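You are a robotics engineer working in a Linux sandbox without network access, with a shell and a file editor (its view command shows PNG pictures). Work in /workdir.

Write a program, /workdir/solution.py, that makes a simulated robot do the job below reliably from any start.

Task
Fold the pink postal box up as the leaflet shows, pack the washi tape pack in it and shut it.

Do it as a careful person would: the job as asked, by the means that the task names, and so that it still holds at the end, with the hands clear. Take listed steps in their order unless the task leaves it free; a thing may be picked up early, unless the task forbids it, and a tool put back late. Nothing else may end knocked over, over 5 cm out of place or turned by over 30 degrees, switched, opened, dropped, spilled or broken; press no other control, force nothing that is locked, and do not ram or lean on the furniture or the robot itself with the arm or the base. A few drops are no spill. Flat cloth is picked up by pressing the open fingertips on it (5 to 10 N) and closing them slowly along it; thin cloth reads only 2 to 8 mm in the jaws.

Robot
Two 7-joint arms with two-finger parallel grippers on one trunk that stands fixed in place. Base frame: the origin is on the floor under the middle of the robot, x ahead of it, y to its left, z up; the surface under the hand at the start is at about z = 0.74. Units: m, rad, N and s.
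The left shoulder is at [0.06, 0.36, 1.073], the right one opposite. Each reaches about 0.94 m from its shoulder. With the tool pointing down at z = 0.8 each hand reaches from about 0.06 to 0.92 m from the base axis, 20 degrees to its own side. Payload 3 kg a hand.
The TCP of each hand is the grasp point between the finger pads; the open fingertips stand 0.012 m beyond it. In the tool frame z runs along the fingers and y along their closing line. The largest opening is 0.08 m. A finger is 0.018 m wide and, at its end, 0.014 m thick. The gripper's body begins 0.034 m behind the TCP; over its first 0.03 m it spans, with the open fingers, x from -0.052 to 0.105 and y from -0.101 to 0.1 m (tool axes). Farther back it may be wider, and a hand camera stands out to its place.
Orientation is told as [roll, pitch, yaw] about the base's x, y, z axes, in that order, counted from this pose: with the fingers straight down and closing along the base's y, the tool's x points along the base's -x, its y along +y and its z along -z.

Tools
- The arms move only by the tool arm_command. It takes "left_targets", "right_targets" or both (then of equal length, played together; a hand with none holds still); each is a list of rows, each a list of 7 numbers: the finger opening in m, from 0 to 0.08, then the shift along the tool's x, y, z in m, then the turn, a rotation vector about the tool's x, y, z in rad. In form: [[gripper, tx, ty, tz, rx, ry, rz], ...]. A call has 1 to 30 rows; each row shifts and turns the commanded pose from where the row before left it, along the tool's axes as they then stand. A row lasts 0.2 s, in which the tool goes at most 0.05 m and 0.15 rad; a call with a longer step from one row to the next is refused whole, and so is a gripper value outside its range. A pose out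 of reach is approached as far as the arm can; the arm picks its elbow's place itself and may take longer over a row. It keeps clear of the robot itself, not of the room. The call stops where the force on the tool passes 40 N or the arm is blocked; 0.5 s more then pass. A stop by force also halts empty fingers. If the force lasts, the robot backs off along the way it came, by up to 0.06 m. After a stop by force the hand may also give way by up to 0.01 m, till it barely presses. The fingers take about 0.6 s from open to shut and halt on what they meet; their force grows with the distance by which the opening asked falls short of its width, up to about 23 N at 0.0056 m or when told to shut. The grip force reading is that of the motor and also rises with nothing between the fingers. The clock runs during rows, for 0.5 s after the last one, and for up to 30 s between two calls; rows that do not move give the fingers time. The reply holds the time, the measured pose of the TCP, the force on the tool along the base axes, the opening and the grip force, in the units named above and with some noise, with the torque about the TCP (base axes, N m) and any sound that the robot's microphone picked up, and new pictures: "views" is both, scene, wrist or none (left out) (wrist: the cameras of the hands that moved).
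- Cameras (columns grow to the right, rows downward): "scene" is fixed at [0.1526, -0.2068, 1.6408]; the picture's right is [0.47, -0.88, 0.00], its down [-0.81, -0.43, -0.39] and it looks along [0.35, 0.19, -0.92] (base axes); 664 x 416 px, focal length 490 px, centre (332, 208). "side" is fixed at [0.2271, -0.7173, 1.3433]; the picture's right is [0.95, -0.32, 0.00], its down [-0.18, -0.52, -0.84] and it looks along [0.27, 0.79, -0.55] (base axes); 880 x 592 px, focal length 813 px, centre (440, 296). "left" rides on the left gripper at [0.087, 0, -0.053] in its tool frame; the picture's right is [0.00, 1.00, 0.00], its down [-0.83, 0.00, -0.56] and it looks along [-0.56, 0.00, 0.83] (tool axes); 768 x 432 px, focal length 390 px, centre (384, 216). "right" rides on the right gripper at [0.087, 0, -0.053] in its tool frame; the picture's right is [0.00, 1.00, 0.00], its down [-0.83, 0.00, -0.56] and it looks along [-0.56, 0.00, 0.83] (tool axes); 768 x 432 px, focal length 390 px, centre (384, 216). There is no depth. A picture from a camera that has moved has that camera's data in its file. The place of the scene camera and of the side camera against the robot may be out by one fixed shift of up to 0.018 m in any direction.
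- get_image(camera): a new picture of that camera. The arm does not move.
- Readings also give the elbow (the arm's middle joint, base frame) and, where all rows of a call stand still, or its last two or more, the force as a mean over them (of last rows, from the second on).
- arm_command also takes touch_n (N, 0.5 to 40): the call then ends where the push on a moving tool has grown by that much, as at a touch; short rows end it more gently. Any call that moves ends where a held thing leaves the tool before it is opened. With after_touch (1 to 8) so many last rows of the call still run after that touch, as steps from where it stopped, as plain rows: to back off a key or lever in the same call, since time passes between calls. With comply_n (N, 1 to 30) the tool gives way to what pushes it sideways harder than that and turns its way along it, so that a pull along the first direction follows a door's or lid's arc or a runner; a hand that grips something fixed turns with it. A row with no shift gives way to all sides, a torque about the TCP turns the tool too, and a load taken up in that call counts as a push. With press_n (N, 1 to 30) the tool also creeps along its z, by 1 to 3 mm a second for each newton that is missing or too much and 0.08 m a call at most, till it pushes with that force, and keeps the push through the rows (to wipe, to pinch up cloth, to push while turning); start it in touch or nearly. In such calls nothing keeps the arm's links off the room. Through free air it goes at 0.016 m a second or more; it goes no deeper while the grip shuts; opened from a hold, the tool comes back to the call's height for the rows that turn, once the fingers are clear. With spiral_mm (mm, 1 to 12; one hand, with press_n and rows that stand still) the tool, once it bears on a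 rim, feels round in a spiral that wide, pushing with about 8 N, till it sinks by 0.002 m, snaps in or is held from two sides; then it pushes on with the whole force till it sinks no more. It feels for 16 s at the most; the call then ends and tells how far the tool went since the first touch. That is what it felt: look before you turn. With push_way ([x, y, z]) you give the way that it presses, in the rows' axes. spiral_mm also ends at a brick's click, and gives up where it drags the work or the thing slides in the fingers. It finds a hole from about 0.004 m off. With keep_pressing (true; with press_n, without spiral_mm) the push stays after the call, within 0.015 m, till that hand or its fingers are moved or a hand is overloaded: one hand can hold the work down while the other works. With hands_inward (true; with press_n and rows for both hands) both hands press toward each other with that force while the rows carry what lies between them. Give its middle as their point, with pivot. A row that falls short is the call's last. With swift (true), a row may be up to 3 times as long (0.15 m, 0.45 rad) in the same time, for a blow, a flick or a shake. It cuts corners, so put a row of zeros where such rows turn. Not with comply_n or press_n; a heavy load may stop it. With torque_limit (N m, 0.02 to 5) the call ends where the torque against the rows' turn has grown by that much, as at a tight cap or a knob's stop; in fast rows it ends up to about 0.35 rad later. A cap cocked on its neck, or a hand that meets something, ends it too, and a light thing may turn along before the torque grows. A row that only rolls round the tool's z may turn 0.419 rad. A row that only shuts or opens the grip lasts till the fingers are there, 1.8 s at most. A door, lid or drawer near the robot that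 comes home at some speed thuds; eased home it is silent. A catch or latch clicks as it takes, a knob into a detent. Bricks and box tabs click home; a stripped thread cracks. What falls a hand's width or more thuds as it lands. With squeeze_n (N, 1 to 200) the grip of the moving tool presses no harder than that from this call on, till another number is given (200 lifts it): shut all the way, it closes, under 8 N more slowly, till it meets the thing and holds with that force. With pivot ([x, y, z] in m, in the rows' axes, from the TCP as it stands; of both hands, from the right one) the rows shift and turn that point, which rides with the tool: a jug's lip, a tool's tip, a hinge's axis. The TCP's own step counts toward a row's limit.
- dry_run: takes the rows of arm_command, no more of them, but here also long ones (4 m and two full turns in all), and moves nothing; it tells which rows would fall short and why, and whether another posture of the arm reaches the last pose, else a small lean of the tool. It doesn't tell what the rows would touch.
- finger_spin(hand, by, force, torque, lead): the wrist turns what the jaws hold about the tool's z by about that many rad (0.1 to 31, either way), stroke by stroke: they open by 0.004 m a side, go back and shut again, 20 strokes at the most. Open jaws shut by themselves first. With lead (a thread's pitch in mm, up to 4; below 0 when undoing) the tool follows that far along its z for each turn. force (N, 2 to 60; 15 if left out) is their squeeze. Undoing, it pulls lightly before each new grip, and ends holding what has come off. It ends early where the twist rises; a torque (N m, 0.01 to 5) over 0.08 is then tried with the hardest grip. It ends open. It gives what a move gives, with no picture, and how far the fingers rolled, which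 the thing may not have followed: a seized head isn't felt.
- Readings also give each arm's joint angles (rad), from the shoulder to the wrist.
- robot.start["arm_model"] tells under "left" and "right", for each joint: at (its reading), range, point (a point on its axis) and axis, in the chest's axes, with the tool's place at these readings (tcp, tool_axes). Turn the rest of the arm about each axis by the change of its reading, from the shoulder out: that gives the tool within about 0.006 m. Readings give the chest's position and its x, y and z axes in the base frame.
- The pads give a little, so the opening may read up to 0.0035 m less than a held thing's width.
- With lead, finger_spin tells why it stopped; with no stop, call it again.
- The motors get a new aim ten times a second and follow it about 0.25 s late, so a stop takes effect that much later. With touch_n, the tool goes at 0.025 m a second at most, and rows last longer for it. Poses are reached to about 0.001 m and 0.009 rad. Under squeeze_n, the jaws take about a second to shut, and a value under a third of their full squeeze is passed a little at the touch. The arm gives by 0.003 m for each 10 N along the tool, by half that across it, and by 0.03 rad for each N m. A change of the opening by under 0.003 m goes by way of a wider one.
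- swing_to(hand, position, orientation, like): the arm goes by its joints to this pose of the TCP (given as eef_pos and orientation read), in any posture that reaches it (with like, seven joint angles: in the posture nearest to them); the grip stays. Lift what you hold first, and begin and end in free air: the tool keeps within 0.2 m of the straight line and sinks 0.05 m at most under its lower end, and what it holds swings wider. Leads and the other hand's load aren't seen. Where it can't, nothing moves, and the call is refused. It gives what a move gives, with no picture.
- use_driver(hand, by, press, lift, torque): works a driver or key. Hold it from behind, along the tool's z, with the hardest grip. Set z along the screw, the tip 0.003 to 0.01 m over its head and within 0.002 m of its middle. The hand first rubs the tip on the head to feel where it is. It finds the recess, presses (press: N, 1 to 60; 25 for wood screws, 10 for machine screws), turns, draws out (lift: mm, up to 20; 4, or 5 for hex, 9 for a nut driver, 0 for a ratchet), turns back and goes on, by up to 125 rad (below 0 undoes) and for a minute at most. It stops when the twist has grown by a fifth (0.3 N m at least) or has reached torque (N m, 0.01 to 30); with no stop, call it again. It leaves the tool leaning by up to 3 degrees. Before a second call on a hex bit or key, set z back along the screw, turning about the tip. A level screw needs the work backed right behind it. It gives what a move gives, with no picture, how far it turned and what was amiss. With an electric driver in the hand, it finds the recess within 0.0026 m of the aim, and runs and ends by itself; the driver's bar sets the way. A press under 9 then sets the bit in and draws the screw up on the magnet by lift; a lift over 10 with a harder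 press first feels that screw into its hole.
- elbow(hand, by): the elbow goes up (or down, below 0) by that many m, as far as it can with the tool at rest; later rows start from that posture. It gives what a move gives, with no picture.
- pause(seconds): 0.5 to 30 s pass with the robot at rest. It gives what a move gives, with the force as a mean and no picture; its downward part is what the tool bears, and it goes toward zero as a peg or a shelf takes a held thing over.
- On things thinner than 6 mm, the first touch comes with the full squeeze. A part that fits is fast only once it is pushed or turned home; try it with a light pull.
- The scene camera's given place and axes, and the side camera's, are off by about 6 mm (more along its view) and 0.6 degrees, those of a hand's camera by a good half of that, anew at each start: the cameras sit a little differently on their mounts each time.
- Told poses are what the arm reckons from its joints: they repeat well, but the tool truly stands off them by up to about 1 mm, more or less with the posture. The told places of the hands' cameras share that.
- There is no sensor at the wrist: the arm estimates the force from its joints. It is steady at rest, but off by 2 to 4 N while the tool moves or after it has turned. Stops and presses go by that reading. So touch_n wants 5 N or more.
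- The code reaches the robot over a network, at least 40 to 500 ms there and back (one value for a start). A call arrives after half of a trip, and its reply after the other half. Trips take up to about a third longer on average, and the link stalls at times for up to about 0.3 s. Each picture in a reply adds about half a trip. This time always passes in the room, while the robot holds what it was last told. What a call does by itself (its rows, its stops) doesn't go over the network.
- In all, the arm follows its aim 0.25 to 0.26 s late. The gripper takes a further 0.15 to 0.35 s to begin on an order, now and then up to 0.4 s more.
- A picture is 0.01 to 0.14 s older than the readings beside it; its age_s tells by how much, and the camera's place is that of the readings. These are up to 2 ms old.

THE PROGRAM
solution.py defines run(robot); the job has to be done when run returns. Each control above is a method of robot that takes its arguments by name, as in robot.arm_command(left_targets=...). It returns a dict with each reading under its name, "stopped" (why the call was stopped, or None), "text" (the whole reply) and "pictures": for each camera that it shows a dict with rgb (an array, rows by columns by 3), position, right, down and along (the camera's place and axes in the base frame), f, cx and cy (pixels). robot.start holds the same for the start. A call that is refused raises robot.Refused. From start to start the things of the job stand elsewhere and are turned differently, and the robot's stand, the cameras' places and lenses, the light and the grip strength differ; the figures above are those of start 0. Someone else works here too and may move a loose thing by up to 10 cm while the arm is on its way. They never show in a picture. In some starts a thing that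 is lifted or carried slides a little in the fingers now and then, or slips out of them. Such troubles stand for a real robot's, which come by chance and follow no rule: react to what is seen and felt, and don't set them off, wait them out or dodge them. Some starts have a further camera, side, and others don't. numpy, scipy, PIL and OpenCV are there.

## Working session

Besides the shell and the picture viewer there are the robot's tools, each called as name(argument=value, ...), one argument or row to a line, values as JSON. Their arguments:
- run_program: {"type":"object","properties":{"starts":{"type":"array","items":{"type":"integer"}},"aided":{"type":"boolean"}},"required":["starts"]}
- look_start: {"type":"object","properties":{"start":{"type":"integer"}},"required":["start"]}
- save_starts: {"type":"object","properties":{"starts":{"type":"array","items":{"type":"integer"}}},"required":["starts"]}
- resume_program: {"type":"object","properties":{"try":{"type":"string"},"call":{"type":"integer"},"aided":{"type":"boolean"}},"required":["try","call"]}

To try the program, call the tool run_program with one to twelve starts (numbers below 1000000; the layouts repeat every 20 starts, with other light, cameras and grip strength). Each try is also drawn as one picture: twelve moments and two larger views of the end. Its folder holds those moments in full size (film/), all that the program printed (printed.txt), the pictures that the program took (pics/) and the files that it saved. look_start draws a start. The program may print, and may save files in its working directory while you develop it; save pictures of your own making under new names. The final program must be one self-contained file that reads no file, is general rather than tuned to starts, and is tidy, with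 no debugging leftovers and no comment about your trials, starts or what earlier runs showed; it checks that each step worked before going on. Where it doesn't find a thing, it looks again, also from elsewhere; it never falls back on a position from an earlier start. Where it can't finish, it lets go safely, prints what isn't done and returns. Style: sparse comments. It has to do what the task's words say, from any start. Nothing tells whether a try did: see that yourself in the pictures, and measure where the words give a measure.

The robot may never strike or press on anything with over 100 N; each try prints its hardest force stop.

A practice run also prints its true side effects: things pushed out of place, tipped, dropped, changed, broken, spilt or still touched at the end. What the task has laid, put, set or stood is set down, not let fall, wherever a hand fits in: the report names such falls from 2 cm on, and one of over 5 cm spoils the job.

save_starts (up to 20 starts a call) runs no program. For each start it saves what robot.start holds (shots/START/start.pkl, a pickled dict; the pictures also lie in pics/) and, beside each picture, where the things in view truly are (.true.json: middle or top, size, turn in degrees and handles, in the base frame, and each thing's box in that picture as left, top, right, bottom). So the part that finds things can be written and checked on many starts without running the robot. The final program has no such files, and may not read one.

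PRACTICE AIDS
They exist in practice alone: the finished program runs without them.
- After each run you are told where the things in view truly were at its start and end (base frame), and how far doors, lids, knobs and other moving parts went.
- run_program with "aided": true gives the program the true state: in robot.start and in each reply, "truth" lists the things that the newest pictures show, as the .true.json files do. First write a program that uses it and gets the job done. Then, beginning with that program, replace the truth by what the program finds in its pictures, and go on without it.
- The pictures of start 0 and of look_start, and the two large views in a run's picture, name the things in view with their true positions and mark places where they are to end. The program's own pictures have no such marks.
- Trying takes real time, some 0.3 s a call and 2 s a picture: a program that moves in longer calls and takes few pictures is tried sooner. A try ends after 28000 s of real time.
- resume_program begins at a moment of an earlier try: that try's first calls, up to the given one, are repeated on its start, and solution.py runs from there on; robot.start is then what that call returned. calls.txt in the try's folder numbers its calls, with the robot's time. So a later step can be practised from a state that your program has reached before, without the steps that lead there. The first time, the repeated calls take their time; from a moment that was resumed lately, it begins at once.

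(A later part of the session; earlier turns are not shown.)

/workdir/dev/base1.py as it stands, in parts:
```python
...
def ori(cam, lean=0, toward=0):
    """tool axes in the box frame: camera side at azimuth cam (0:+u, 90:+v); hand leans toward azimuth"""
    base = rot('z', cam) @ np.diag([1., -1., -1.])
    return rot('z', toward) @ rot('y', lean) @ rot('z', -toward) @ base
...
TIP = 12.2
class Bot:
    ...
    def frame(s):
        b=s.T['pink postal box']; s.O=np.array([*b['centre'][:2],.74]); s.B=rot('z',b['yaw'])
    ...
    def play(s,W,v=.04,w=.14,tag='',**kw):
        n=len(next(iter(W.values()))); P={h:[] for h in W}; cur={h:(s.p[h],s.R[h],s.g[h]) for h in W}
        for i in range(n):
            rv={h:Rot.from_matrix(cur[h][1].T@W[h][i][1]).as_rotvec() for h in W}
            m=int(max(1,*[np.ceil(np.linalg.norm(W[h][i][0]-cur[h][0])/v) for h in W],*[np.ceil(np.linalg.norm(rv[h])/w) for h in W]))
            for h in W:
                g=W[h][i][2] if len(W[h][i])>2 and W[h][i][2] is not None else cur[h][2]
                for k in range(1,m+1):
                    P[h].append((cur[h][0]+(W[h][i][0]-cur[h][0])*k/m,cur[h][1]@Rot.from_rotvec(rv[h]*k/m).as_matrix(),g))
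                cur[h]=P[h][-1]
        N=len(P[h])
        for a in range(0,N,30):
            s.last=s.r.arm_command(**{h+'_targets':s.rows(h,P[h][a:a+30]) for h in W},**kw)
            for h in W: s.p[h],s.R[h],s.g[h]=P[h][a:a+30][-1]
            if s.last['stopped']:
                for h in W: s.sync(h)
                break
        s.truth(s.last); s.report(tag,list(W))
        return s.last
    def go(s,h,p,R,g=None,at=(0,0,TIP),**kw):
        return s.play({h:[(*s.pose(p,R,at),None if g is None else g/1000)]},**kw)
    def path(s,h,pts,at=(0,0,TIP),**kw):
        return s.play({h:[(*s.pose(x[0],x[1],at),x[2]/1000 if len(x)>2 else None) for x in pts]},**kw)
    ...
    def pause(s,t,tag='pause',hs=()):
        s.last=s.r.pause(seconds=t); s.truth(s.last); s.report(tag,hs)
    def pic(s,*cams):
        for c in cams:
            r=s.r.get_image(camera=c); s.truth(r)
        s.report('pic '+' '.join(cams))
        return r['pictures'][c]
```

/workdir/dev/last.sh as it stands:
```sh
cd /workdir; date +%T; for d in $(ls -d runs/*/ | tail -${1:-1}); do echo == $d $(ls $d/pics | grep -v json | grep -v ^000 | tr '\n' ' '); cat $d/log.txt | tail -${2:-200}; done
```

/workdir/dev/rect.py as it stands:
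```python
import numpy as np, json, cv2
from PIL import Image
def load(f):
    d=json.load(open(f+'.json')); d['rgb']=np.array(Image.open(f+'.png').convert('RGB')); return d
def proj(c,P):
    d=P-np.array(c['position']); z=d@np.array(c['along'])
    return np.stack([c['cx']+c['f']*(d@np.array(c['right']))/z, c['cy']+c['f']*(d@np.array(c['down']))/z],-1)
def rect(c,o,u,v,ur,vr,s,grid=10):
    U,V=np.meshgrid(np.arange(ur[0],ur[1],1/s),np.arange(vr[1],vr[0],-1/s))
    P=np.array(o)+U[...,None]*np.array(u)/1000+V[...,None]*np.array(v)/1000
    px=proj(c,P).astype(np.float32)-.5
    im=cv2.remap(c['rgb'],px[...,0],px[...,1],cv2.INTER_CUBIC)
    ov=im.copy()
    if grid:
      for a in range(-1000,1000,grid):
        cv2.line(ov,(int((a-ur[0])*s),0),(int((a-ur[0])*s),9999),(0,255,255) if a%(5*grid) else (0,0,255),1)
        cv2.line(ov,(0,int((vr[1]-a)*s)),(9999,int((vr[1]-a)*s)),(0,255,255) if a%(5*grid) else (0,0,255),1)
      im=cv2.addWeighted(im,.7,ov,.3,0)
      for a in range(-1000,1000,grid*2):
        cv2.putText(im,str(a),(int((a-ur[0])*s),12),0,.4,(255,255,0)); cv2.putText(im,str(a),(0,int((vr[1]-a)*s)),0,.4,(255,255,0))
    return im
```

```bash
sh /workdir/dev/last.sh
```

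```text
00:16:03
== runs/005_start1/ 002_right.png 011_right.png 012_side.png 023_right.png 024_side.png 047_right.png 048_side.png
[3] r[ 40.2 -69.9 149.6] e[ 0.2 0.1 -0.4] F[-1.4 -1.3 0.6] g80.1 |box[0. 0. 1.] -97/0
[3] pic right |box[0. 0. 1.] -97/0
[5] r[ 50.1 -119.8 30. ] e[ 0.1 -0.6 0. ] F[-0.3 0.3 1.7] g0.0 |box[0. 0. 1.] -97/0
[8] l[-40.1 -0.3 99.5] e[-0.1 -0.3 -0.4] F[1. 0.3 1.4] g69.9 |box[0. 0. 1.] -97/0
[9] l[-40. -0.2 10.5] e[ 0. -0.2 0.6] F[-0.5 0.9 2. ] g69.9 |box[0. 0. 1.] -97/0
[15] l[-39.3 -0.1 7.2] e[ 0.7 -0. 10.2] F[-2.6 -4.4 29.3] g69.9 |box[0. 0. 1.] -97/0
[17] r[ 50.6 -117.6 2.3] e[ 0.6 -0.4 -0.2] F[-1.1 1.1 2.6] g0.0 |box[0. 0. 1.] -97/0
[19] r[ 50.2 -117.9 0.7] e[ 0.1 -0.7 0.3] F[-3.3 1.6 1.9] g0.0 |box[0. 0. 1.] -97/0
[19] pic right side |box[0. 0. 1.] -97/0
[22] r[ 50.2 -113.9 0.6] e[ 0.1 -2.1 0.2] F[-1.5 -5. 1.9] g0.0 |box[0. 0. 1.] -97/0
[24] a5 r[ 50.5 -113.3 3.3] e[ 0.5 -1.9 -0.7] F[-2.6 -4.2 1. ] g0.0 |box[0. 0. 1.] -97/0 F=4
[25] a10 r[ 50.7 -112.4 7.2] e[ 0.6 -1.8 -0.3] F[-0.6 -2.1 -0.6] g0.0 |box[-0. 1. 1.] -97/0 F=8
[26] a20 r[ 50.9 -110.2 12.9] e[ 0.9 -2.1 -1.4] F[ 2.2 -4.9 0.7] g0.0 |box[1. 2. 1.] -96/0 F=15
[27] a30 r[ 49.4 -104.4 20.4] e[-0.6 -0.1 -0. ] F[-1.4 0.9 0.5] g0.0 |box[1. 2. 1.] -96/0 F=3
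[29] a40 r[ 49.9 -99.3 26.1] e[-0.1 0.2 0.3] F[-0.7 -0.6 -1. ] g0.0 |box[1. 2. 1.] -96/0 F=3
[30] a50 r[ 49.7 -93.6 29.9] e[-0.3 0.1 -0.2] F[-1.1 0.1 -0.2] g0.0 |box[1. 2. 1.] -96/0 F=3
[31] r[ 49.4 -91.8 29.6] e[-0.6 -0.6 0.1] F[-3.1 -0.5 0.6] g0.0 |box[1. 2. 1.] -96/0 F=3
[31] pic right side |box[1. 2. 1.] -96/0 F=3
[33] l[-38.9 -0.2 10.7] e[ 1.1 -0.2 -1.2] F[-0.2 0.5 1.4] g69.9 |box[-0. 1. 1.] -96/0 F=3
[34] l[-39.3 24.8 11. ] e[ 0.8 -0.2 -0.9] F[1. 1.2 0.8] g19.5 |box[-0. 1. 1.] -96/0 F=3
[40] l[-39.1 25.4 7.4] e[0.9 0.4 8.4] F[-3.9 -3.6 22. ] g19.5 |box[1. 1. 1.] -96/0 F=3
[42] to 20 r[ 50.4 -101.1 12.6] e[ 0.4 -0.6 -0.1] F[-0.9 0.2 0.4] g0.0 |box[1. 2. 1.] -96/0 F=3
[46] pause r[ 50.4 -101. 12.7] e[ 0.4 -0.5 -0. ] F[-1.4 0.8 -0.5] g0.0 |box[1. 2. 1.] -96/0 F=3
[48] to 70 r[ 49.7 -79.1 34.5] e[-0.3 -0.1 0.3] F[-1.9 -0. 1.2] g0.0 |box[1. 2. 1.] -96/0 F=3
[52] pause r[ 49.8 -79.1 34.4] e[-0.2 -0.1 0.2] F[-1.5 -0.5 0.6] g0.0 |box[1. 2. 1.] -96/0 F=3
[54] to 30 r[ 50.5 -97.9 18.6] e[0.5 0. 0.2] F[-1.4 -0.2 0.7] g0.0 |box[1. 2. 1.] -96/0 F=3
[58] pause r[ 50.5 -97.9 18.3] e[ 0.5 -0.1 -0.1] F[-1.5 -0.3 0.7] g0.0 |box[1. 2. 1.] -96/0 F=3
[60] to 90 r[ 50.3 -66.6 36.7] e[0.3 0.1 0.3] F[-2.2 -0.9 2.1] g0.0 |box[1. 2. 1.] -96/0 F=3
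[64] pause r[ 50.3 -66.5 36.7] e[0.3 0.1 0.3] F[-2. -1.3 2. ] g0.0 |box[1. 2. 1.] -96/0 F=3
[66] to 30 r[ 50. -97.5 19.1] e[0.1 0.4 0.7] F[-0.4 0.1 0.8] g0.0 |box[1. 2. 1.] -96/0 F=3
[70] pause r[ 50. -97.5 19.1] e[0.1 0.4 0.7] F[-0.4 -0.5 0.3] g0.0 |box[1. 2. 1.] -96/0 F=3
[90] pause |box[1. 2. 1.] -96/0 F=3
[90] pic right side |box[1. 2. 1.] -96/0 F=3
```

```bash
cd /workdir; 
cat dev/base1.py > solution.py; cat >> solution.py <<'EOF'
def run(robot):
    b=Bot(robot); b.frame()
    RR=ori(0); RL=ori(0,40,180)
    b.go(Rr,(40,-70,150),RR,g=80)
    b.pic('right')
    at=(0,-13.2,TIP)
    b.go(Rr,(50,-106,30),RR,at=at,g=0)
    b.go(L,(-40,20,100),RL,g=35)
    b.go(L,(-40,20,10),RL)
    b.go(L,(-40,20,-3),RL,v=.0005)
    def arc(a,r): return (50,-53.5-r*np.cos(np.radians(a)),r*np.sin(np.radians(a)))
    for top in (10,20,40,60,75,90,110):
        b.frame()
        b.go(Rr,(50,-104,2.5),RR,at=at,v=.01)
        b.go(Rr,(50,-104,0),RR,at=at,v=.0003,tag='rest')
        b.go(Rr,(50,-98.5,0),RR,at=at,v=.0005)
        b.path(Rr,[(arc(a,45-min(a/6,12)),RR) for a in np.arange(0,top+1,5)],at=at,tag=f'top{top}',v=.003)
        b.go(Rr,(50,-106,arc(top,45-min(top/6,12))[2]),RR,at=at,v=.01,tag='back')
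    b.pause(20)
    b.pic('right','side')
EOF
```

```text
(no output)
```

run_program(
  starts=[1],
  aided=true,
)

```text
start 1: the program ran to its end; ended at 133 s after 46 calls; force stops 2, the hardest at 40 N; side effects: post box is still touched; picture: runs/006_start1/film.png
truly, at the start (base frame, m): pink postal box middle [0.486, -0.123, 0.741], turned -97.0 degrees; washi tape pack middle [0.45, 0.088, 0.751], turned 9.0 degrees; pink postal box inside top [0.49, -0.123, 0.742], turned -97.0 degrees; pink postal box left inner wall middle [0.506, 0.043, 0.741], turned to -0.0 degrees (shut 90.0, open 0.0); pink postal box left wall top middle [0.503, 0.017, 0.741], turned to -0.0 degrees (shut 90.0, open 0.0); pink postal box right inner wall middle [0.466, -0.289, 0.741], turned to 0.0 degrees (shut 90.0, open 0.0); pink postal box left outer wall middle [0.499, -0.009, 0.741], turned to -0.0 degrees (shut 90.0, open 0.0); pink postal box left back ear middle [0.574, -0.021, 0.741], turned to 0.0 degrees (shut 90.0, open 0.0); pink postal box right wall top middle [0.469, -0.263, 0.741], turned to 0.0 degrees (shut 90.0, open 0.0); pink postal box right outer wall middle [0.472, -0.237, 0.741], turned to -0.0 degrees (shut 90.0, open 0.0); pink postal box left front ear middle [0.424, -0.003, 0.741], turned to -0.0 degrees (shut 90.0, open 0.0); pink postal box right back ear middle [0.548, -0.243, 0.741], turned to 0.0 degrees (shut 90.0, open 0.0); letter peg middle [0.47, -0.55, 0.767], turned -90.0 degrees; letter peg middle [0.525, -0.55, 0.767], turned -90.0 degrees; letter peg middle [0.58, -0.55, 0.767], turned -90.0 degrees; pink postal box left lid wing middle [0.653, -0.042, 0.741], turned to 0.0 degrees (shut 90.0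, open 0.0)
truly, at the end (base frame, m): pink postal box middle [0.508, -0.098, 0.741], turned -66.0 degrees; washi tape pack middle [0.44, 0.108, 0.75], turned 19.0 degrees; pink postal box inside top [0.511, -0.096, 0.742], turned -66.0 degrees; pink postal box back wall middle [0.579, -0.066, 0.741], turned to -0.0 degrees (shut 90.0, open 0.0); pink postal box front wall middle [0.443, -0.126, 0.757], turned to 43.8 degrees (shut 90.0, open 0.0); pink postal box left outer wall middle [0.461, 0.007, 0.741], turned to 0.2 degrees (shut 90.0, open 0.0); pink postal box right front ear middle [0.489, -0.228, 0.757], turned to -0.0 degrees (shut 90.0, open 0.0); pink postal box left back ear middle [0.532, 0.035, 0.741], turned to 0.9 degrees (shut 90.0, open 0.0); pink postal box left wall top middle [0.45, 0.031, 0.741], turned to -0.0 degrees (shut 90.0, open 0.0); pink postal box left front ear middle [0.398, -0.024, 0.756], turned to -1.4 degrees (shut 90.0, open 0.0); pink postal box right outer wall middle [0.554, -0.203, 0.741], turned to 0.0 degrees (shut 90.0, open 0.0); pink postal box right back ear middle [0.622, -0.169, 0.741], turned to 0.0 degrees (shut 90.0, open 0.0); pink postal box lid middle [0.648, -0.035, 0.741], turned to 0.2 degrees (shut 90.0, open 0.0); pink postal box left inner wall middle [0.44, 0.055, 0.741], turned to -0.0 degrees (shut 90.0, open 0.0); pink postal box right wall top middle [0.565, -0.227, 0.741], turned to -0.0 degrees (shut 90.0, open 0.0); pink postal box left lid wing middle [0.61, 0.057, 0.741], turned to 0.6 degrees (shut 90.0, open 0.0)
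truly, parts that move: pink postal box left inner wall turns from 90 (shut) to 0 (open) degrees: -0 at the start, -0.1 to -0 on the way, -0 at the end; pink postal box left wall top turns from 90 (shut) to 0 (open) degrees: -0 at the start, -0.1 to -0 on the way, -0 at the end; pink postal box right inner wall turns from 90 (shut) to 0 (open) degrees: 0 at the start, 0 to 0 on the way, -0 at the end; pink postal box left outer wall turns from 90 (shut) to 0 (open) degrees: -0 at the start, -0 to 0.8 on the way, 0.2 at the end; pink postal box left back ear turns from 90 (shut) to 0 (open) degrees: 0 at the start, 0 to 0.9 on the way, 0.9 at the end; pink postal box right wall top turns from 90 (shut) to 0 (open) degrees: 0 at the start, 0 to 0 on the way, -0 at the end; pink postal box right outer wall turns from 90 (shut) to 0 (open) degrees: -0 at the start, -0 to 0.1 on the way, 0 at the end; pink postal box left front ear turns from 90 (shut) to 0 (open) degrees: -0 at the start, -3.9 to -0 on the way, -1.4 at the end
```

```bash
sh /workdir/dev/last.sh
```

```text
00:17:44
== runs/006_start1/ 002_right.png 061_right.png 062_side.png
[3] r[ 39.9 -70.1 149.3] e[-0.1 -0.1 -0.7] F[-0.9 -0.6 1. ] g80.1 |box[0. 0. 1.] -97/0
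[3] pic right |box[0. 0. 1.] -97/0
[5] r[ 49.8 -119.3 30.5] e[-0.2 -0.2 0.5] F[-0.6 0.4 2.6] g0.0 |box[0. 0. 1.] -97/0
[8] l[-40.3 20.4 100. ] e[-0.3 0.4 -0. ] F[1.8 0.5 0.6] g34.8 |box[0. 0. 1.] -97/0
[9] l[-38.9 19.6 10.7] e[ 1.1 -0.4 0.7] F[0.2 1.3 2.3] g34.8 |box[0. 0. 1.] -97/0
[16] l[-39.3 19.5 7.4] e[ 0.6 -0.5 10.4] F[-2.5 -5. 27.4] g34.8 |box[0. 0. 1.] -97/0
[17] r[ 49.7 -117.5 2.7] e[-0.3 -0.3 0.2] F[-1.3 0.4 1.4] g0.0 |box[0. 0. 1.] -97/0
[19] rest r[ 50. -117.4 0.1] e[-0. -0.3 0.1] F[-1.3 -0.1 3.1] g0.0 |box[0. 0. 1.] -97/0
[22] r[ 50.2 -113.8 0.2] e[ 0.1 -2.1 0.2] F[-0.5 -5.9 4.7] g0.0 |box[0. 0. 1.] -97/0
[24] top10 r[ 51.2 -111.9 5.7] e[ 1.1 -2.5 -1.8] F[-0.6 -4. 0.5] g0.0 |box[1. 1. 1.] -96/0 F=7
[25] back r[ 49.8 -119.2 7.4] e[-0.2 -0. -0.1] F[-1.7 1.4 0.4] g0.0 |box[1. 1. 1.] -96/0
[26] r[ 50.5 -117.4 2.4] e[ 0.5 -0.3 -0.1] F[-1.5 -0.3 2.5] g0.0 |box[0. 0. 1.] -96/0
[28] rest r[ 49.8 -117.3 0.1] e[-0.2 -0.1 0.1] F[-0.8 -1.2 3.7] g0.0 |box[0. 0. 1.] -96/0
[32] r[ 50.3 -114.4 -0.1] e[ 0.3 -2.7 -0.1] F[-0.3 -7.2 5.4] g0.0 |box[0. 0. 1.] -96/0
[34] top20 r[ 51.6 -109.4 11.3] e[ 1.5 -3.5 -3. ] F[ 1.1 -7.7 0.2] g0.0 |box[-0. 2. 1.] -96/0 F=14
[35] back r[ 49.9 -118.5 13.1] e[-0.1 0.7 -1.2] F[-0.9 0. 2.4] g0.0 |box[-0. 2. 1.] -96/0
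[36] r[ 50. -117. 1.4] e[ 0. 0.2 -1.1] F[-2.3 1.2 1.9] g0.0 |box[0. 0. 1.] -96/0
[39] rest r[ 49.8 -117.1 0.1] e[-0.2 0.1 0.1] F[-0.9 1.1 3.6] g0.0 |box[0. 0. 1.] -96/0
[42] r[ 49.6 -113.8 0.1] e[-0.4 -2.1 0.1] F[-2. -8.7 6.3] g0.0 |box[0. 0. 1.] -96/0
[46] top40 r[ 52.4 -103. 19.8] e[0. 0. 0.] F[-2. 1.1 1.2] g0.0 |box[-2. 7. 1.] -93/0 F=5 !!stopped in row 17 (left hand): the force on the tool passed its limit at 40 N (the readings are from after the
[47] back r[ 50. -118.5 24.3] e[-0. 0.7 -0.3] F[-1.9 0.9 0.8] g0.0 |box[-2. 7. 1.] -93/0 F=5
[49] r[ 50.2 -116.8 2. ] e[ 0.2 0.5 -0.5] F[-1. -0.7 1.1] g0.0 |box[0. 0. 1.] -93/0 F=5
[51] rest r[ 50.1 -116.9 0.1] e[0.1 0.4 0.1] F[-1. -0.7 4. ] g0.0 |box[0. 0. 1.] -93/0 F=5
[53] r[ 50.1 -114.6 0.7] e[0. 0. 0.] F[-2. 1.3 1.3] g0.0 |box[-1. 6. 1.] -91/0 F=4 !!stopped in row 7 (right hand): the force on the tool passed its limit at 40 N (the readings are from after the
[59] top60 r[ 50.2 -84.4 29.5] e[ 0.2 -0.2 -0.8] F[-0.5 -0.3 0.6] g0.0 |box[-1. 6. 1.] -91/0 F=4
[60] back r[ 50. -119.1 29.5] e[-0. 0.2 -0.8] F[-2.4 0.1 1.2] g0.0 |box[-1. 6. 1.] -91/0 F=4
[62] r[ 50.2 -116.7 1.5] e[ 0.2 0.6 -1. ] F[-2. 0.2 0.8] g0.0 |box[0. 0. 1.] -91/0 F=4
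[64] rest r[ 49.8 -117.3 0. ] e[-0.2 -0. 0. ] F[-2.2 0.1 4.1] g0.0 |box[0. 0. 1.] -91/0 F=4
[67] r[ 50.1 -112.4 -0.1] e[ 0.1 -0.6 -0.1] F[-0.8 -3.4 4.2] g0.0 |box[1. 3. 1.] -91/0 F=4
[74] top75 r[ 51.1 -83.6 33.2] e[ 1.1 -8.2 1.3] F[ 3. -26.4 16.9] g0.0 |box[-0. 9. 1.] -90/0 F=51 lfe=-4
[76] back r[ 50.1 -119. 30.3] e[ 0.1 0.3 -1.6] F[-1.1 -0. 1.3] g0.0 |box[-0. 9. 1.] -90/0 F=22 lfe=-1
[77] r[ 50.4 -116.9 0.6] e[ 0.4 0.4 -1.9] F[-0.9 1.9 0.9] g0.0 |box[0. 0. 1.] -90/0 F=22 lfe=-1
[80] rest r[ 50.4 -116.6 -0.1] e[ 0.4 0.6 -0.1] F[-1.2 -0.8 5.8] g0.0 |box[0. 0. 1.] -90/0 F=22 lfe=-1
[83] r[ 49.9 -113.5 0. ] e[-0.1 -1.7 0. ] F[ 0.3 -9.4 11.4] g0.0 |box[0. 0. 1.] -90/0 F=22 lfe=-1
[91] top90 r[ 49.6 -73.1 30.8] e[-0.4 -6.3 -2.2] F[ -2.8 -22.4 7.3] g0.0 |box[-9. -5. 1.] -81/0 F=78 lfe=-2
[93] back r[ 50.1 -117.9 31.4] e[ 0.1 1.3 -1.6] F[-0.7 1.1 -0.1] g0.0 |box[-9. -6. 1.] -81/0 F=37 lfe=-2
[94] r[ 50.1 -116.5 0.5] e[ 0.1 0.7 -2. ] F[-2. -0.3 1.1] g0.0 |box[0. 0. 1.] -81/0 F=37 lfe=-2
[97] rest r[ 50.1 -116.5 0. ] e[0.1 0.7 0. ] F[ 0.4 -1.2 7.4] g0.0 |box[0. 0. 1.] -81/0 F=37 lfe=-2
[100] r[ 50.2 -113.1 0.2] e[ 0.1 -1.4 0.2] F[-2.1 -8.5 8. ] g0.0 |box[0. 1. 1.] -81/0 F=38 lfe=-1
[109] top110 r[ 49.7 -54. 30.7] e[-0.3 1.4 -0.3] F[-2.3 -5.9 7.4] g0.0 |box[-13. 5. 1.] -66/0 F=85 lfe=-1
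[111] back r[ 50.4 -117.5 29. ] e[ 0.3 1.7 -2. ] F[-1.6 1.7 2.1] g0.0 |box[-14. 5. 1.] -66/0 F=44 lfe=-1
[132] pause |box[-14. 5. 1.] -66/0 F=44 lfe=-1
[132] pic right side |box[-14. 5. 1.] -66/0 F=44 lfe=-1
```

```bash
cd /workdir; 
cat dev/base1.py > solution.py; cat >> solution.py <<'EOF'
def run(robot):
    b=Bot(robot); b.frame()
    RR=ori(90); RL=ori(90,10,90)
    b.go(Rr,(40,-70,150),ori(0),g=80)
    b.pic('right')
    at=(8.7,0,TIP)
    b.go(Rr,(0,-106,60),RR,at=at,g=50)
    b.go(L,(-100,110,200),ori(180),g=80)
    b.go(L,(0,130,100),RL,g=80)
    b.go(L,(0,130,6),RL)
    b.go(L,(0,130,-4),RL,v=.0005)
    def arc(a,r): return (0,-53.5-r*np.cos(np.radians(a)),r*np.sin(np.radians(a)))
    b.go(Rr,(0,-104,2.5),RR,at=at,v=.01)
    b.go(Rr,(0,-104,0),RR,at=at,v=.0003,tag='rest')
    b.go(Rr,(0,-98.5,0),RR,at=at,v=.0005)
    for top in (15,30,45):
        b.path(Rr,[(arc(a,45),RR) for a in np.arange(top-10,top+1,5)],at=at,tag=f'top{top}',v=.003)
    b.go(Rr,(0,-110,32),RR,at=at,v=.01,tag='back')
    b.pic('side')
    b.go(Rr,(0,-110,10),ori(90,30,-90),at=at,v=.01)
    b.go(Rr,(0,-95,10),ori(90,30,-90),at=at,v=.01)
    R=ori(90,42,-90)
    b.go(Rr,arc(22,37),R,at=at,v=.01)
    for a in (30,45,60,75,90):
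        b.go(Rr,arc(a,37),R,at=at,v=.005,tag=f'a{a}')
    b.pause(10,hs=[Rr])
    for a in (75,60,45,30):
        b.go(Rr,arc(a,37),R,at=at,v=.005,tag=f'a{a}')
    b.pic('side')
    def Ra(a): return ori(90,np.interp(a,[60,100,170],[42,10,-5]),-90)
    for top in (90,110,130,150,165):
        b.path(Rr,[(arc(a,37),Ra(a)) for a in np.arange(30,top+1,5)],at=at,tag=f'top{top}')
        b.pause(1,hs=[Rr])
        b.path(Rr,[(arc(a,37),Ra(a)) for a in np.arange(top,29,-5)],at=at,tag=f'back')
    b.pause(25)
    b.pic('right','side')
EOF
```

```text
(no output)
```

run_program(
  starts=[10],
  aided=true,
)

```text
start 10: the program ran to its end; ended at 145 s after 47 calls; force stops 1, the hardest at 40 N; side effects: post box lid is still touched; picture: runs/007_start10/film.png
truly, at the start (base frame, m): pink postal box middle [0.424, -0.123, 0.741], turned -102.0 degrees; washi tape pack middle [0.556, 0.122, 0.75], turned -12.0 degrees; pink postal box inside top [0.428, -0.124, 0.742], turned -102.0 degrees; pink postal box right lid wing middle [0.555, -0.254, 0.741], turned to 0.0 degrees (shut 90.0, open 0.0); pink postal box right back ear middle [0.474, -0.248, 0.741], turned to 0.0 degrees (shut 90.0, open 0.0); pink postal box right inner wall middle [0.388, -0.286, 0.741], turned to 0.0 degrees (shut 90.0, open 0.0); pink postal box right wall top middle [0.394, -0.261, 0.741], turned to 0.0 degrees (shut 90.0, open 0.0); pink postal box right outer wall middle [0.399, -0.235, 0.741], turned to 0.0 degrees (shut 90.0, open 0.0); pink postal box lid middle [0.574, -0.156, 0.741], turned to -0.0 degrees (shut 90.0, open 0.0); letter peg middle [0.525, -0.5, 0.767], turned -90.0 degrees; pink postal box back wall middle [0.5, -0.139, 0.741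], turned to -0.0 degrees (shut 90.0, open 0.0); letter peg middle [0.47, -0.5, 0.767], turned -90.0 degrees; letter peg middle [0.58, -0.5, 0.767], turned -90.0 degrees; pink postal box tuck flap middle [0.646, -0.171, 0.741], turned to -0.0 degrees (shut 90.0, open 0.0); letter rack middle [0.525, -0.5, 0.75], turned -90.0 degrees; pink postal box left inner wall middle [0.459, 0.04, 0.741], turned to 0.0 degrees (shut 90.0, open 0.0)
truly, at the end (base frame, m): pink postal box middle [0.462, -0.133, 0.745], turned -102.0 degrees; washi tape pack middle [0.556, 0.122, 0.75], turned -12.0 degrees; pink postal box inside top [0.466, -0.134, 0.745], turned -102.0 degrees; pink postal box back wall middle [0.537, -0.149, 0.741], turned to 3.8 degrees (shut 90.0, open 0.0); pink postal box lid middle [0.612, -0.165, 0.741], turned to 0.0 degrees (shut 90.0, open 0.0); pink postal box front wall middle [0.398, -0.12, 0.769], turned to 56.4 degrees (shut 90.0, open 0.0); pink postal box left back ear middle [0.559, -0.04, 0.741], turned to 0.7 degrees (shut 90.0, open 0.0); pink postal box left lid wing middle [0.635, -0.068, 0.741], turned to 1.3 degrees (shut 90.0, open 0.0); pink postal box right back ear middle [0.513, -0.258, 0.741], turned to 0.4 degrees (shut 90.0, open 0.0); pink postal box right lid wing middle [0.593, -0.264, 0.741], turned to 0.9 degrees (shut 90.0, open 0.0); pink postal box tuck flap middle [0.684, -0.181, 0.741], turned to 0.3 degrees (shut 90.0, open 0.0); pink postal box left front ear middle [0.422, -0.011, 0.768], turned to -0.0 degrees (shut 90.0, open 0.0); pink postal box right front ear middle [0.375, -0.229, 0.768], turned to 0.0 degrees (shut 90.0, open 0.0); pink postal box left outer wall middle [0.486, -0.021, 0.745], turned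 to 0.1 degrees (shut 90.0, open 0.0); pink postal box right outer wall middle [0.438, -0.246, 0.745], turned to 0.1 degrees (shut 90.0, open 0.0); pink postal box left wall top middle [0.491, 0.005, 0.745], turned to 0.0 degrees (shut 90.0, open 0.0)
truly, parts that move: pink postal box right lid wing turns from 90 (shut) to 0 (open) degrees: 0 at the start, 0 to 0.9 on the way, 0.9 at the end; pink postal box right back ear turns from 90 (shut) to 0 (open) degrees: 0 at the start, 0 to 0.4 on the way, 0.4 at the end; pink postal box right inner wall turns from 90 (shut) to 0 (open) degrees: 0 at the start, 0 to 0 on the way, 0 at the end; pink postal box right wall top turns from 90 (shut) to 0 (open) degrees: 0 at the start, 0 to 0 on the way, -0 at the end; pink postal box right outer wall turns from 90 (shut) to 0 (open) degrees: 0 at the start, -0.2 to 0.1 on the way, 0.1 at the end; pink postal box lid turns from 90 (shut) to 0 (open) degrees: -0 at the start, -0 to 9.5 on the way, 0 at the end; pink postal box back wall turns from 90 (shut) to 0 (open) degrees: -0 at the start, -0.1 to 9.4 on the way, 3.8 at the end; pink postal box tuck flap turns from 90 (shut) to 0 (open) degrees: -0 at the start, -0 to 0.3 on the way, 0.3 at the end
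```

```bash
sh /workdir/dev/last.sh
```

```text
00:19:51
== runs/007_start10/ 002_right.png 020_side.png 037_side.png 064_right.png 065_side.png
[3] r[ 40.5 -70.8 149.8] e[ 0.5 -0.7 -0.2] F[-0.2 -0.1 0.9] g80.0 |box[0. 0. 1.] -102/0
[3] pic right |box[0. 0. 1.] -102/0
[6] r[ 0.3 -114.9 60.3] e[ 0.3 -0.2 0.3] F[-0.7 -1.6 2.8] g50.0 |box[0. 0. 1.] -102/0
[10] l[-99.7 110.1 199.3] e[ 0.3 0.1 -0.7] F[-2.4 1.5 -1.4] g80.0 |box[0. 0. 1.] -102/0
[13] l[ -0.2 129.9 100.4] e[-0.2 -0.1 0.4] F[-0.4 3. -1.8] g80.0 |box[0. 0. 1.] -102/0
[14] l[ -0.1 130.2 6.1] e[-0.1 0.2 0.1] F[ 1.4 1.1 -1.1] g80.0 |box[0. 0. 1.] -102/0
[19] l[ 0.3 131.1 3.2] e[0.3 1.1 7.2] F[-2.7 -1. 15.2] g80.0 |box[1. 1. 1.] -102/0
[21] r[ -0.3 -113.2 2.6] e[-0.3 -0.4 0.1] F[-0. 0.1 2.5] g50.0 |box[1. 1. 1.] -102/0
[24] rest r[ -0.5 -113.3 0.6] e[-0.5 -0.6 0.6] F[-0.6 0.2 3.5] g50.0 |box[1. 1. 1.] -102/0
[27] r[ 0.2 -109. 0.2] e[ 0.3 -1.7 0.2] F[-0.3 -6.2 6. ] g50.0 |box[1. 1. 1.] -102/0
[29] top15 r[ 0.3 -107.7 10.7] e[ 0.3 -1.9 -0.9] F[ 0.8 -6.2 -0.5] g50.0 |box[2. 2. 5.] -102/3 B=2 lid=2
[31] top30 r[ 1.1 -105.4 20.9] e[ 1. -4.1 -1.6] F[ -0.2 -13.6 2.4] g50.0 |box[1. 4. 9.] -102/7 B=5 lid=2
[33] top45 r[ 1.5 -95.6 31.3] e[ 1.4 -1.5 -0.5] F[ 1.1 -8.1 3. ] g49.8 |box[1. 5. 2.] -102/1 F=36 B=1
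[34] back r[ 0. -118.4 31.9] e[ 0. 0.3 -0.1] F[-0.8 -0.1 0.8] g50.0 |box[1. 4. 1.] -102/0 F=14
[34] pic side |box[1. 4. 1.] -102/0 F=14
[36] r[ -0.2 -117.5 6.4] e[-0.2 0.1 0.8] F[-1. -3.3 -0.4] g50.0 |box[1. 3. 1.] -102/0 F=14
[38] r[ 0.5 -102.7 5.4] e[ 0.4 -0.2 -0.2] F[-0.7 -5.4 -0.2] g50.0 |box[1. 3. 1.] -102/0 F=15
[39] r[ 0.1 -94.2 8. ] e[ 0.1 0.1 -0. ] F[ 0.8 -3.9 -1.3] g50.0 |box[1. 4. 5.] -102/3 F=18 B=2 lid=1
[40] a30 r[ -0.4 -92. 12.9] e[-0.4 0. 0.3] F[-0.5 -3.7 -0.3] g50.0 |box[1. 4. 8.] -102/5 F=17 B=2 lid=2
[41] a45 r[ -0.4 -86.8 20.6] e[-0.4 -0.7 0.3] F[-0.4 -4.2 0.1] g50.2 |box[ 1. 4. 11.] -102/8 F=21 B=4 lid=4
[43] a60 r[ -0.4 -79.7 26.6] e[-0.3 -1.3 0.4] F[-1.3 -7.3 0.2] g50.0 |box[1. 4. 8.] -102/6 F=37 B=5 lid=1
[44] a75 r[ 0. -70.5 30. ] e[ 0.1 -1. 0.1] F[-0.9 -4.9 1.2] g49.8 |box[ 1. 5. 16.] -102/12 F=32 B=7 lid=5
[45] a90 r[ 0.8 -59.7 31.7] e[0.8 0.3 0.6] F[ 0.7 -2.4 -0.5] g50.0 |box[ 1. 7. 24.] -102/17 F=24 B=8 lid=9
[56] pause r[ 0.6 -59.7 31.2] e[0.6 0.3 0.1] F[ 0.2 -1.7 0.2] g50.0 |box[ 1. 7. 25.] -102/17 F=23 B=8 lid=10
[57] a75 r[ 0.1 -69.4 30.2] e[0.1 0.1 0.3] F[-0. -1.8 -0.3] g50.0 |box[ 1. 7. 22.] -102/15 F=22 B=7 lid=8
[58] a60 r[ 0.5 -78.2 25.5] e[ 0.5 0.2 -0.7] F[-1. -2.7 0.9] g50.0 |box[ 1. 6. 17.] -102/11 F=20 B=5 lid=6
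[59] a45 r[ -0.2 -85.8 20.1] e[-0.2 0.3 -0.2] F[-0.3 -1.8 0.7] g50.0 |box[ 1. 5. 12.] -102/8 F=20 B=4 lid=4
[60] a30 r[ 0.3 -91.9 12.2] e[ 0.3 0.1 -0.4] F[-1.4 -1.5 0.7] g50.0 |box[1. 4. 6.] -102/4 F=19 B=2 lid=2
[60] pic side |box[1. 4. 6.] -102/4 F=19 B=2 lid=2
[64] top90 r[ 0.2 -61.6 34.9] e[0.2 0.2 0.6] F[-0.1 -2.6 1.2] g50.0 |box[ 1. 7. 23.] -102/17 F=46 B=9 lid=8
[66] pause r[ 0.1 -61.5 35.1] e[0.1 0.2 0.8] F[-0.1 -4.3 1.2] g50.0 |box[ 1. 7. 24.] -102/17 F=46 B=9 lid=8
[69] back r[ 0.1 -92.1 12.9] e[ 0.1 -0.1 0.3] F[-0.2 -0.6 -0.1] g50.0 |box[1. 4. 3.] -102/2 F=26 B=1
[73] top110 r[ 0.2 -50.8 34.4] e[ 0.2 -1.4 0.8] F[ 1. -8.1 2.5] g50.0 |box[ 1. 5. 12.] -102/11 F=105 B=9 lid=2
[75] pause r[ 0.2 -50.6 34.5] e[ 0.3 -1.2 0.9] F[ 0.4 -7.9 2.4] g50.0 |box[ 1. 5. 12.] -102/11 F=105 B=9 lid=2
[79] back r[ 0.3 -91.7 12.9] e[0.4 0.4 0.3] F[-0.9 -1.2 -0.2] g50.0 |box[1. 4. 1.] -102/0 F=56
[84] top130 r[ 0.2 -44.5 32.5] e[0. 0. 0.] F[ 0.9 -0.6 2.8] g50.0 |box[ 0. 24. 16.] -102/12 F=69 B=8 lid=4 lw=1 !!stopped in row 21 (left hand): the force on the tool passed its limit at 40 N (the readings are from after the
[86] pause r[ 0.1 -44.9 32.1] e[-0.1 -0.4 -0.4] F[ 0.5 -0.8 3.2] g50.0 |box[ 0. 24. 15.] -102/12 F=69 B=8 lid=4 lw=1
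[91] back r[ -0.5 -92.2 11.8] e[-0.5 -0.1 -0.8] F[ 0.1 -1. 0.7] g50.0 |box[ 1. 26. 5.] -102/4 F=56 B=4 lw=1
[97] top150 r[ -0.3 -38.8 27.1] e[-0.3 -9.5 8.5] F[-1.1 -2. 2.9] g50.0 |box[ 1. 37. 1.] -102/0 F=74 lw=1 !!right hand out of reach, approached as far as the arm can: row 23 (row 23: the arm would meet the other arm; s
[98] pause r[ -0.4 -38.8 27.1] e[-0.4 -9.5 8.5] F[-0.7 -1.8 2.7] g50.0 |box[ 1. 37. 2.] -102/1 F=74 lw=1
[104] back r[ 0.3 -99. 16.9] e[ 0.2 -7.6 3.7] F[-0. -1.4 0.6] g50.0 |box[ 1. 37. 5.] -102/4 F=56 B=4 lw=1
[110] top165 r[ -0.1 -39. 27. ] e[ -0.1 -14.1 16.9] F[ 0.6 -0.2 2.3] g50.0 |box[ 2. 39. 1.] -102/0 F=71 lw=1 !!right hand out of reach, approached as far as the arm can: row 26 (row 26: the arm would meet the other arm; s
[112] pause r[ -0.2 -39.1 27.1] e[ -0.2 -14.2 17. ] F[ 0.6 -0.8 2.4] g50.0 |box[ 2. 39. 1.] -102/0 F=71 lw=1
[118] back r[ 0.2 -103.6 21.1] e[ 0.3 -12.6 7.4] F[ 0.5 -2. 1.3] g50.0 |box[ 2. 39. 5.] -102/4 F=56 B=4 lw=1
[144] pause |box[ 2. 39. 5.] -102/4 F=56 B=4 lw=1
[144] pic right side |box[ 2. 39. 5.] -102/4 F=56 B=4 lw=1
```

```bash
cd /workdir/dev; python3 -c "
from rect import *
ims=[]
for i in range(20):
    im=rect(load(f'../shots/{i}/pics/000_scene'),[0,0,.74],[0,-1,0],[1,0,0],(-400,650),(100,1100),.36,100)
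    cv2.putText(im,str(i),(330,350),0,.8,(255,255,0),2)
    ims.append(im)
Image.fromarray(np.vstack([np.hstack(ims[i:i+5]) for i in range(0,20,5)])).save('../pics/r1.png')
for i in range(20):
    c=load(f'../shots/{i}/pics/000_scene'); s=load(f'../shots/{i}/pics/000_side'); l=load(f'../shots/{i}/pics/000_left');print(i,np.round(c['position'],2),c['f'],np.round(s['position'],2),s['f'],l['f'])
"
```

```text
0 [ 0.15 -0.21  1.64] 489.9 [ 0.23 -0.72  1.34] 813.3 390.3
1 [ 0.22 -0.19  1.65] 553.3 [ 0.72 -0.66  1.43] 709.9 390.3
2 [0.24 0.1  1.65] 526.4 [ 0.64 -1.03  1.47] 813.3 390.3
3 [ 0.75 -0.07  1.71] 478.2 [0.17 0.31 1.58] 813.3 390.3
4 [ 0.28 -0.04  1.69] 350.3 [0.1  0.53 1.33] 782.0 390.3
5 [ 0.16 -0.09  1.68] 491.9 [0.34 0.44 1.5 ] 813.3 390.3
6 [0.12 0.03 1.69] 513.6 [ 0.07 -0.63  1.42] 813.3 390.3
7 [0.04 0.12 1.69] 571.5 [ 0.16 -0.54  1.45] 813.3 390.3
8 [0.24 0.06 1.71] 571.5 [ 0.07 -0.63  1.41] 813.3 390.3
9 [0.16 0.14 1.72] 462.6 [ 0.15 -0.64  1.38] 793.3 390.3
10 [ 0.2  -0.08  1.66] 464.2 [0.4  0.51 1.45] 813.3 390.3
11 [ 0.3  -0.19  1.66] 441.8 [ 0.21 -1.05  1.61] 813.3 390.3
12 [ 0.24 -0.13  1.68] 433.9 [0.71 0.27 1.5 ] 788.4 390.3
13 [0.17 0.03 1.67] 555.5 [ 0.06 -0.56  1.43] 813.3 390.3
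14 [0.35 0.07 1.71] 395.7 [ 0.2  -0.58  1.31] 813.3 390.3
15 [0.25 0.01 1.68] 478.2 [ 0.05 -0.56  1.49] 813.3 390.3
16 [ 0.02 -0.12  2.  ] 571.5 [ 0.13 -0.7   1.32] 813.3 390.3
17 [ 0.32 -0.12  1.69] 502.3 [ 0.11 -0.75  1.74] 813.3 390.3
18 [0.44 0.15 1.63] 525.1 [ 0.96 -0.65  1.34] 708.4 390.3
19 [ 0.18 -0.15  1.68] 484.0 [-0.07 -0.98  1.46] 813.3 390.3
```

View /workdir/pics/r1.png

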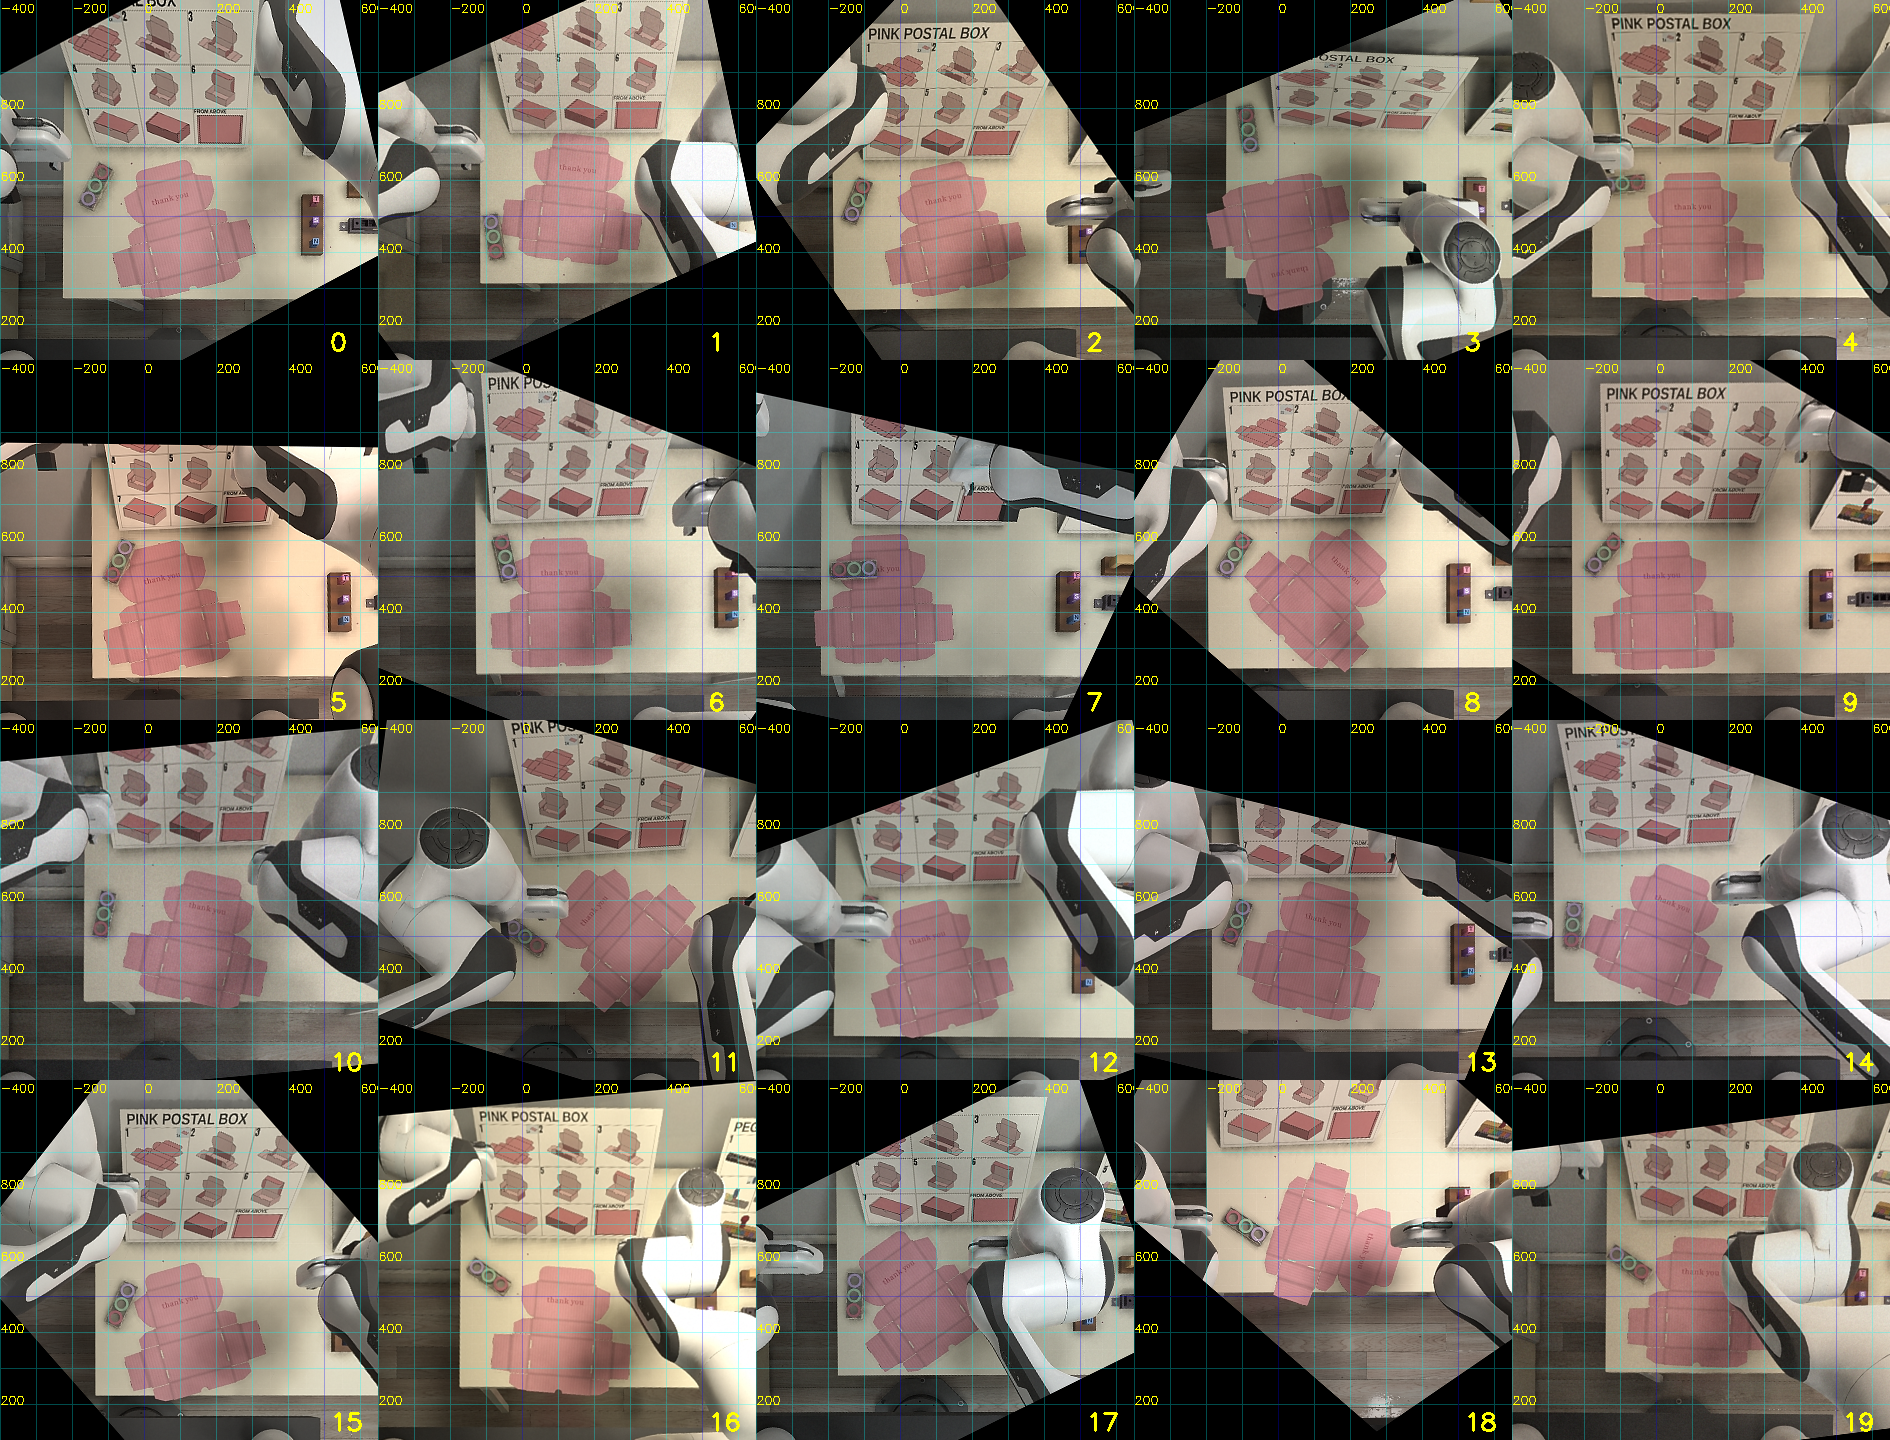

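```bash
cd /workdir; python3 - <<'EOF'
s=open('dev/base1.py').read()
s=s.replace("if s.last['stopped']:","if s.last['stopped'] or 'out of reach' in s.last['text']:").replace("l[:110]","l[:200]")
open('dev/base1.py','w').write(s)
EOF
cat dev/base1.py > solution.py; cat >> solution.py <<'EOF'
def run(robot):
    b=Bot(robot); b.frame()
    RR=ori(-90); RL=ori(90,18,90)
    b.go(Rr,(40,-70,150),ori(0),g=80)
    b.pic('right')
    at=(-8.7,0,TIP)
    b.go(Rr,(0,-116,60),RR,at=at,g=50)
    b.go(L,(-200,110,200),ori(180),g=80)
    b.go(L,(-100,80,100),RL,g=80)
    b.go(L,(0,20,7),RL)
    b.go(L,(0,20,-5),RL,v=.0005)
    def arc(a,r): return (0,-53.5-r*np.cos(np.radians(a)),r*np.sin(np.radians(a)))
    b.go(Rr,(0,-104,2.5),RR,at=at,v=.01)
    b.go(Rr,(0,-104,0),RR,at=at,v=.0003,tag='rest')
    b.go(Rr,(0,-98.5,0),RR,at=at,v=.0005)
    for top in (15,30,45):
        b.path(Rr,[(arc(a,45),RR) for a in np.arange(top-10,top+1,5)],at=at,tag=f'top{top}',v=.003)
    b.go(Rr,(0,-110,32),RR,at=at,v=.01,tag='back')
    b.pic('side')
    def Ra(a): return ori(-90,np.interp(a,[10,40,100,170],[18,30,35,18]),-90)
    b.go(Rr,(0,-110,7),Ra(0),at=at,v=.01)
    for a,r in ((9,45),(20,43),(30,41),(45,39),(60,37),(75,37),(90,37)):
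        b.go(Rr,arc(a,r),Ra(a),at=at,v=.005,tag=f'a{a}')
    b.pause(10,hs=[Rr])
    for a in (75,60,45,30):
        b.go(Rr,arc(a,37),Ra(a),at=at,v=.005,tag=f'a{a}')
    b.pic('side')
    for top in (90,110,130,150,165):
        b.path(Rr,[(arc(a,37),Ra(a)) for a in np.arange(30,top+1,5)],at=at,tag=f'top{top}')
        if top==150: b.pic('side')
        b.pause(1,hs=[Rr])
        b.path(Rr,[(arc(a,37),Ra(a)) for a in np.arange(top,29,-5)],at=at,tag=f'back')
    b.pause(25)
    b.pic('right','side')
EOF
```

```text
(no output)
```

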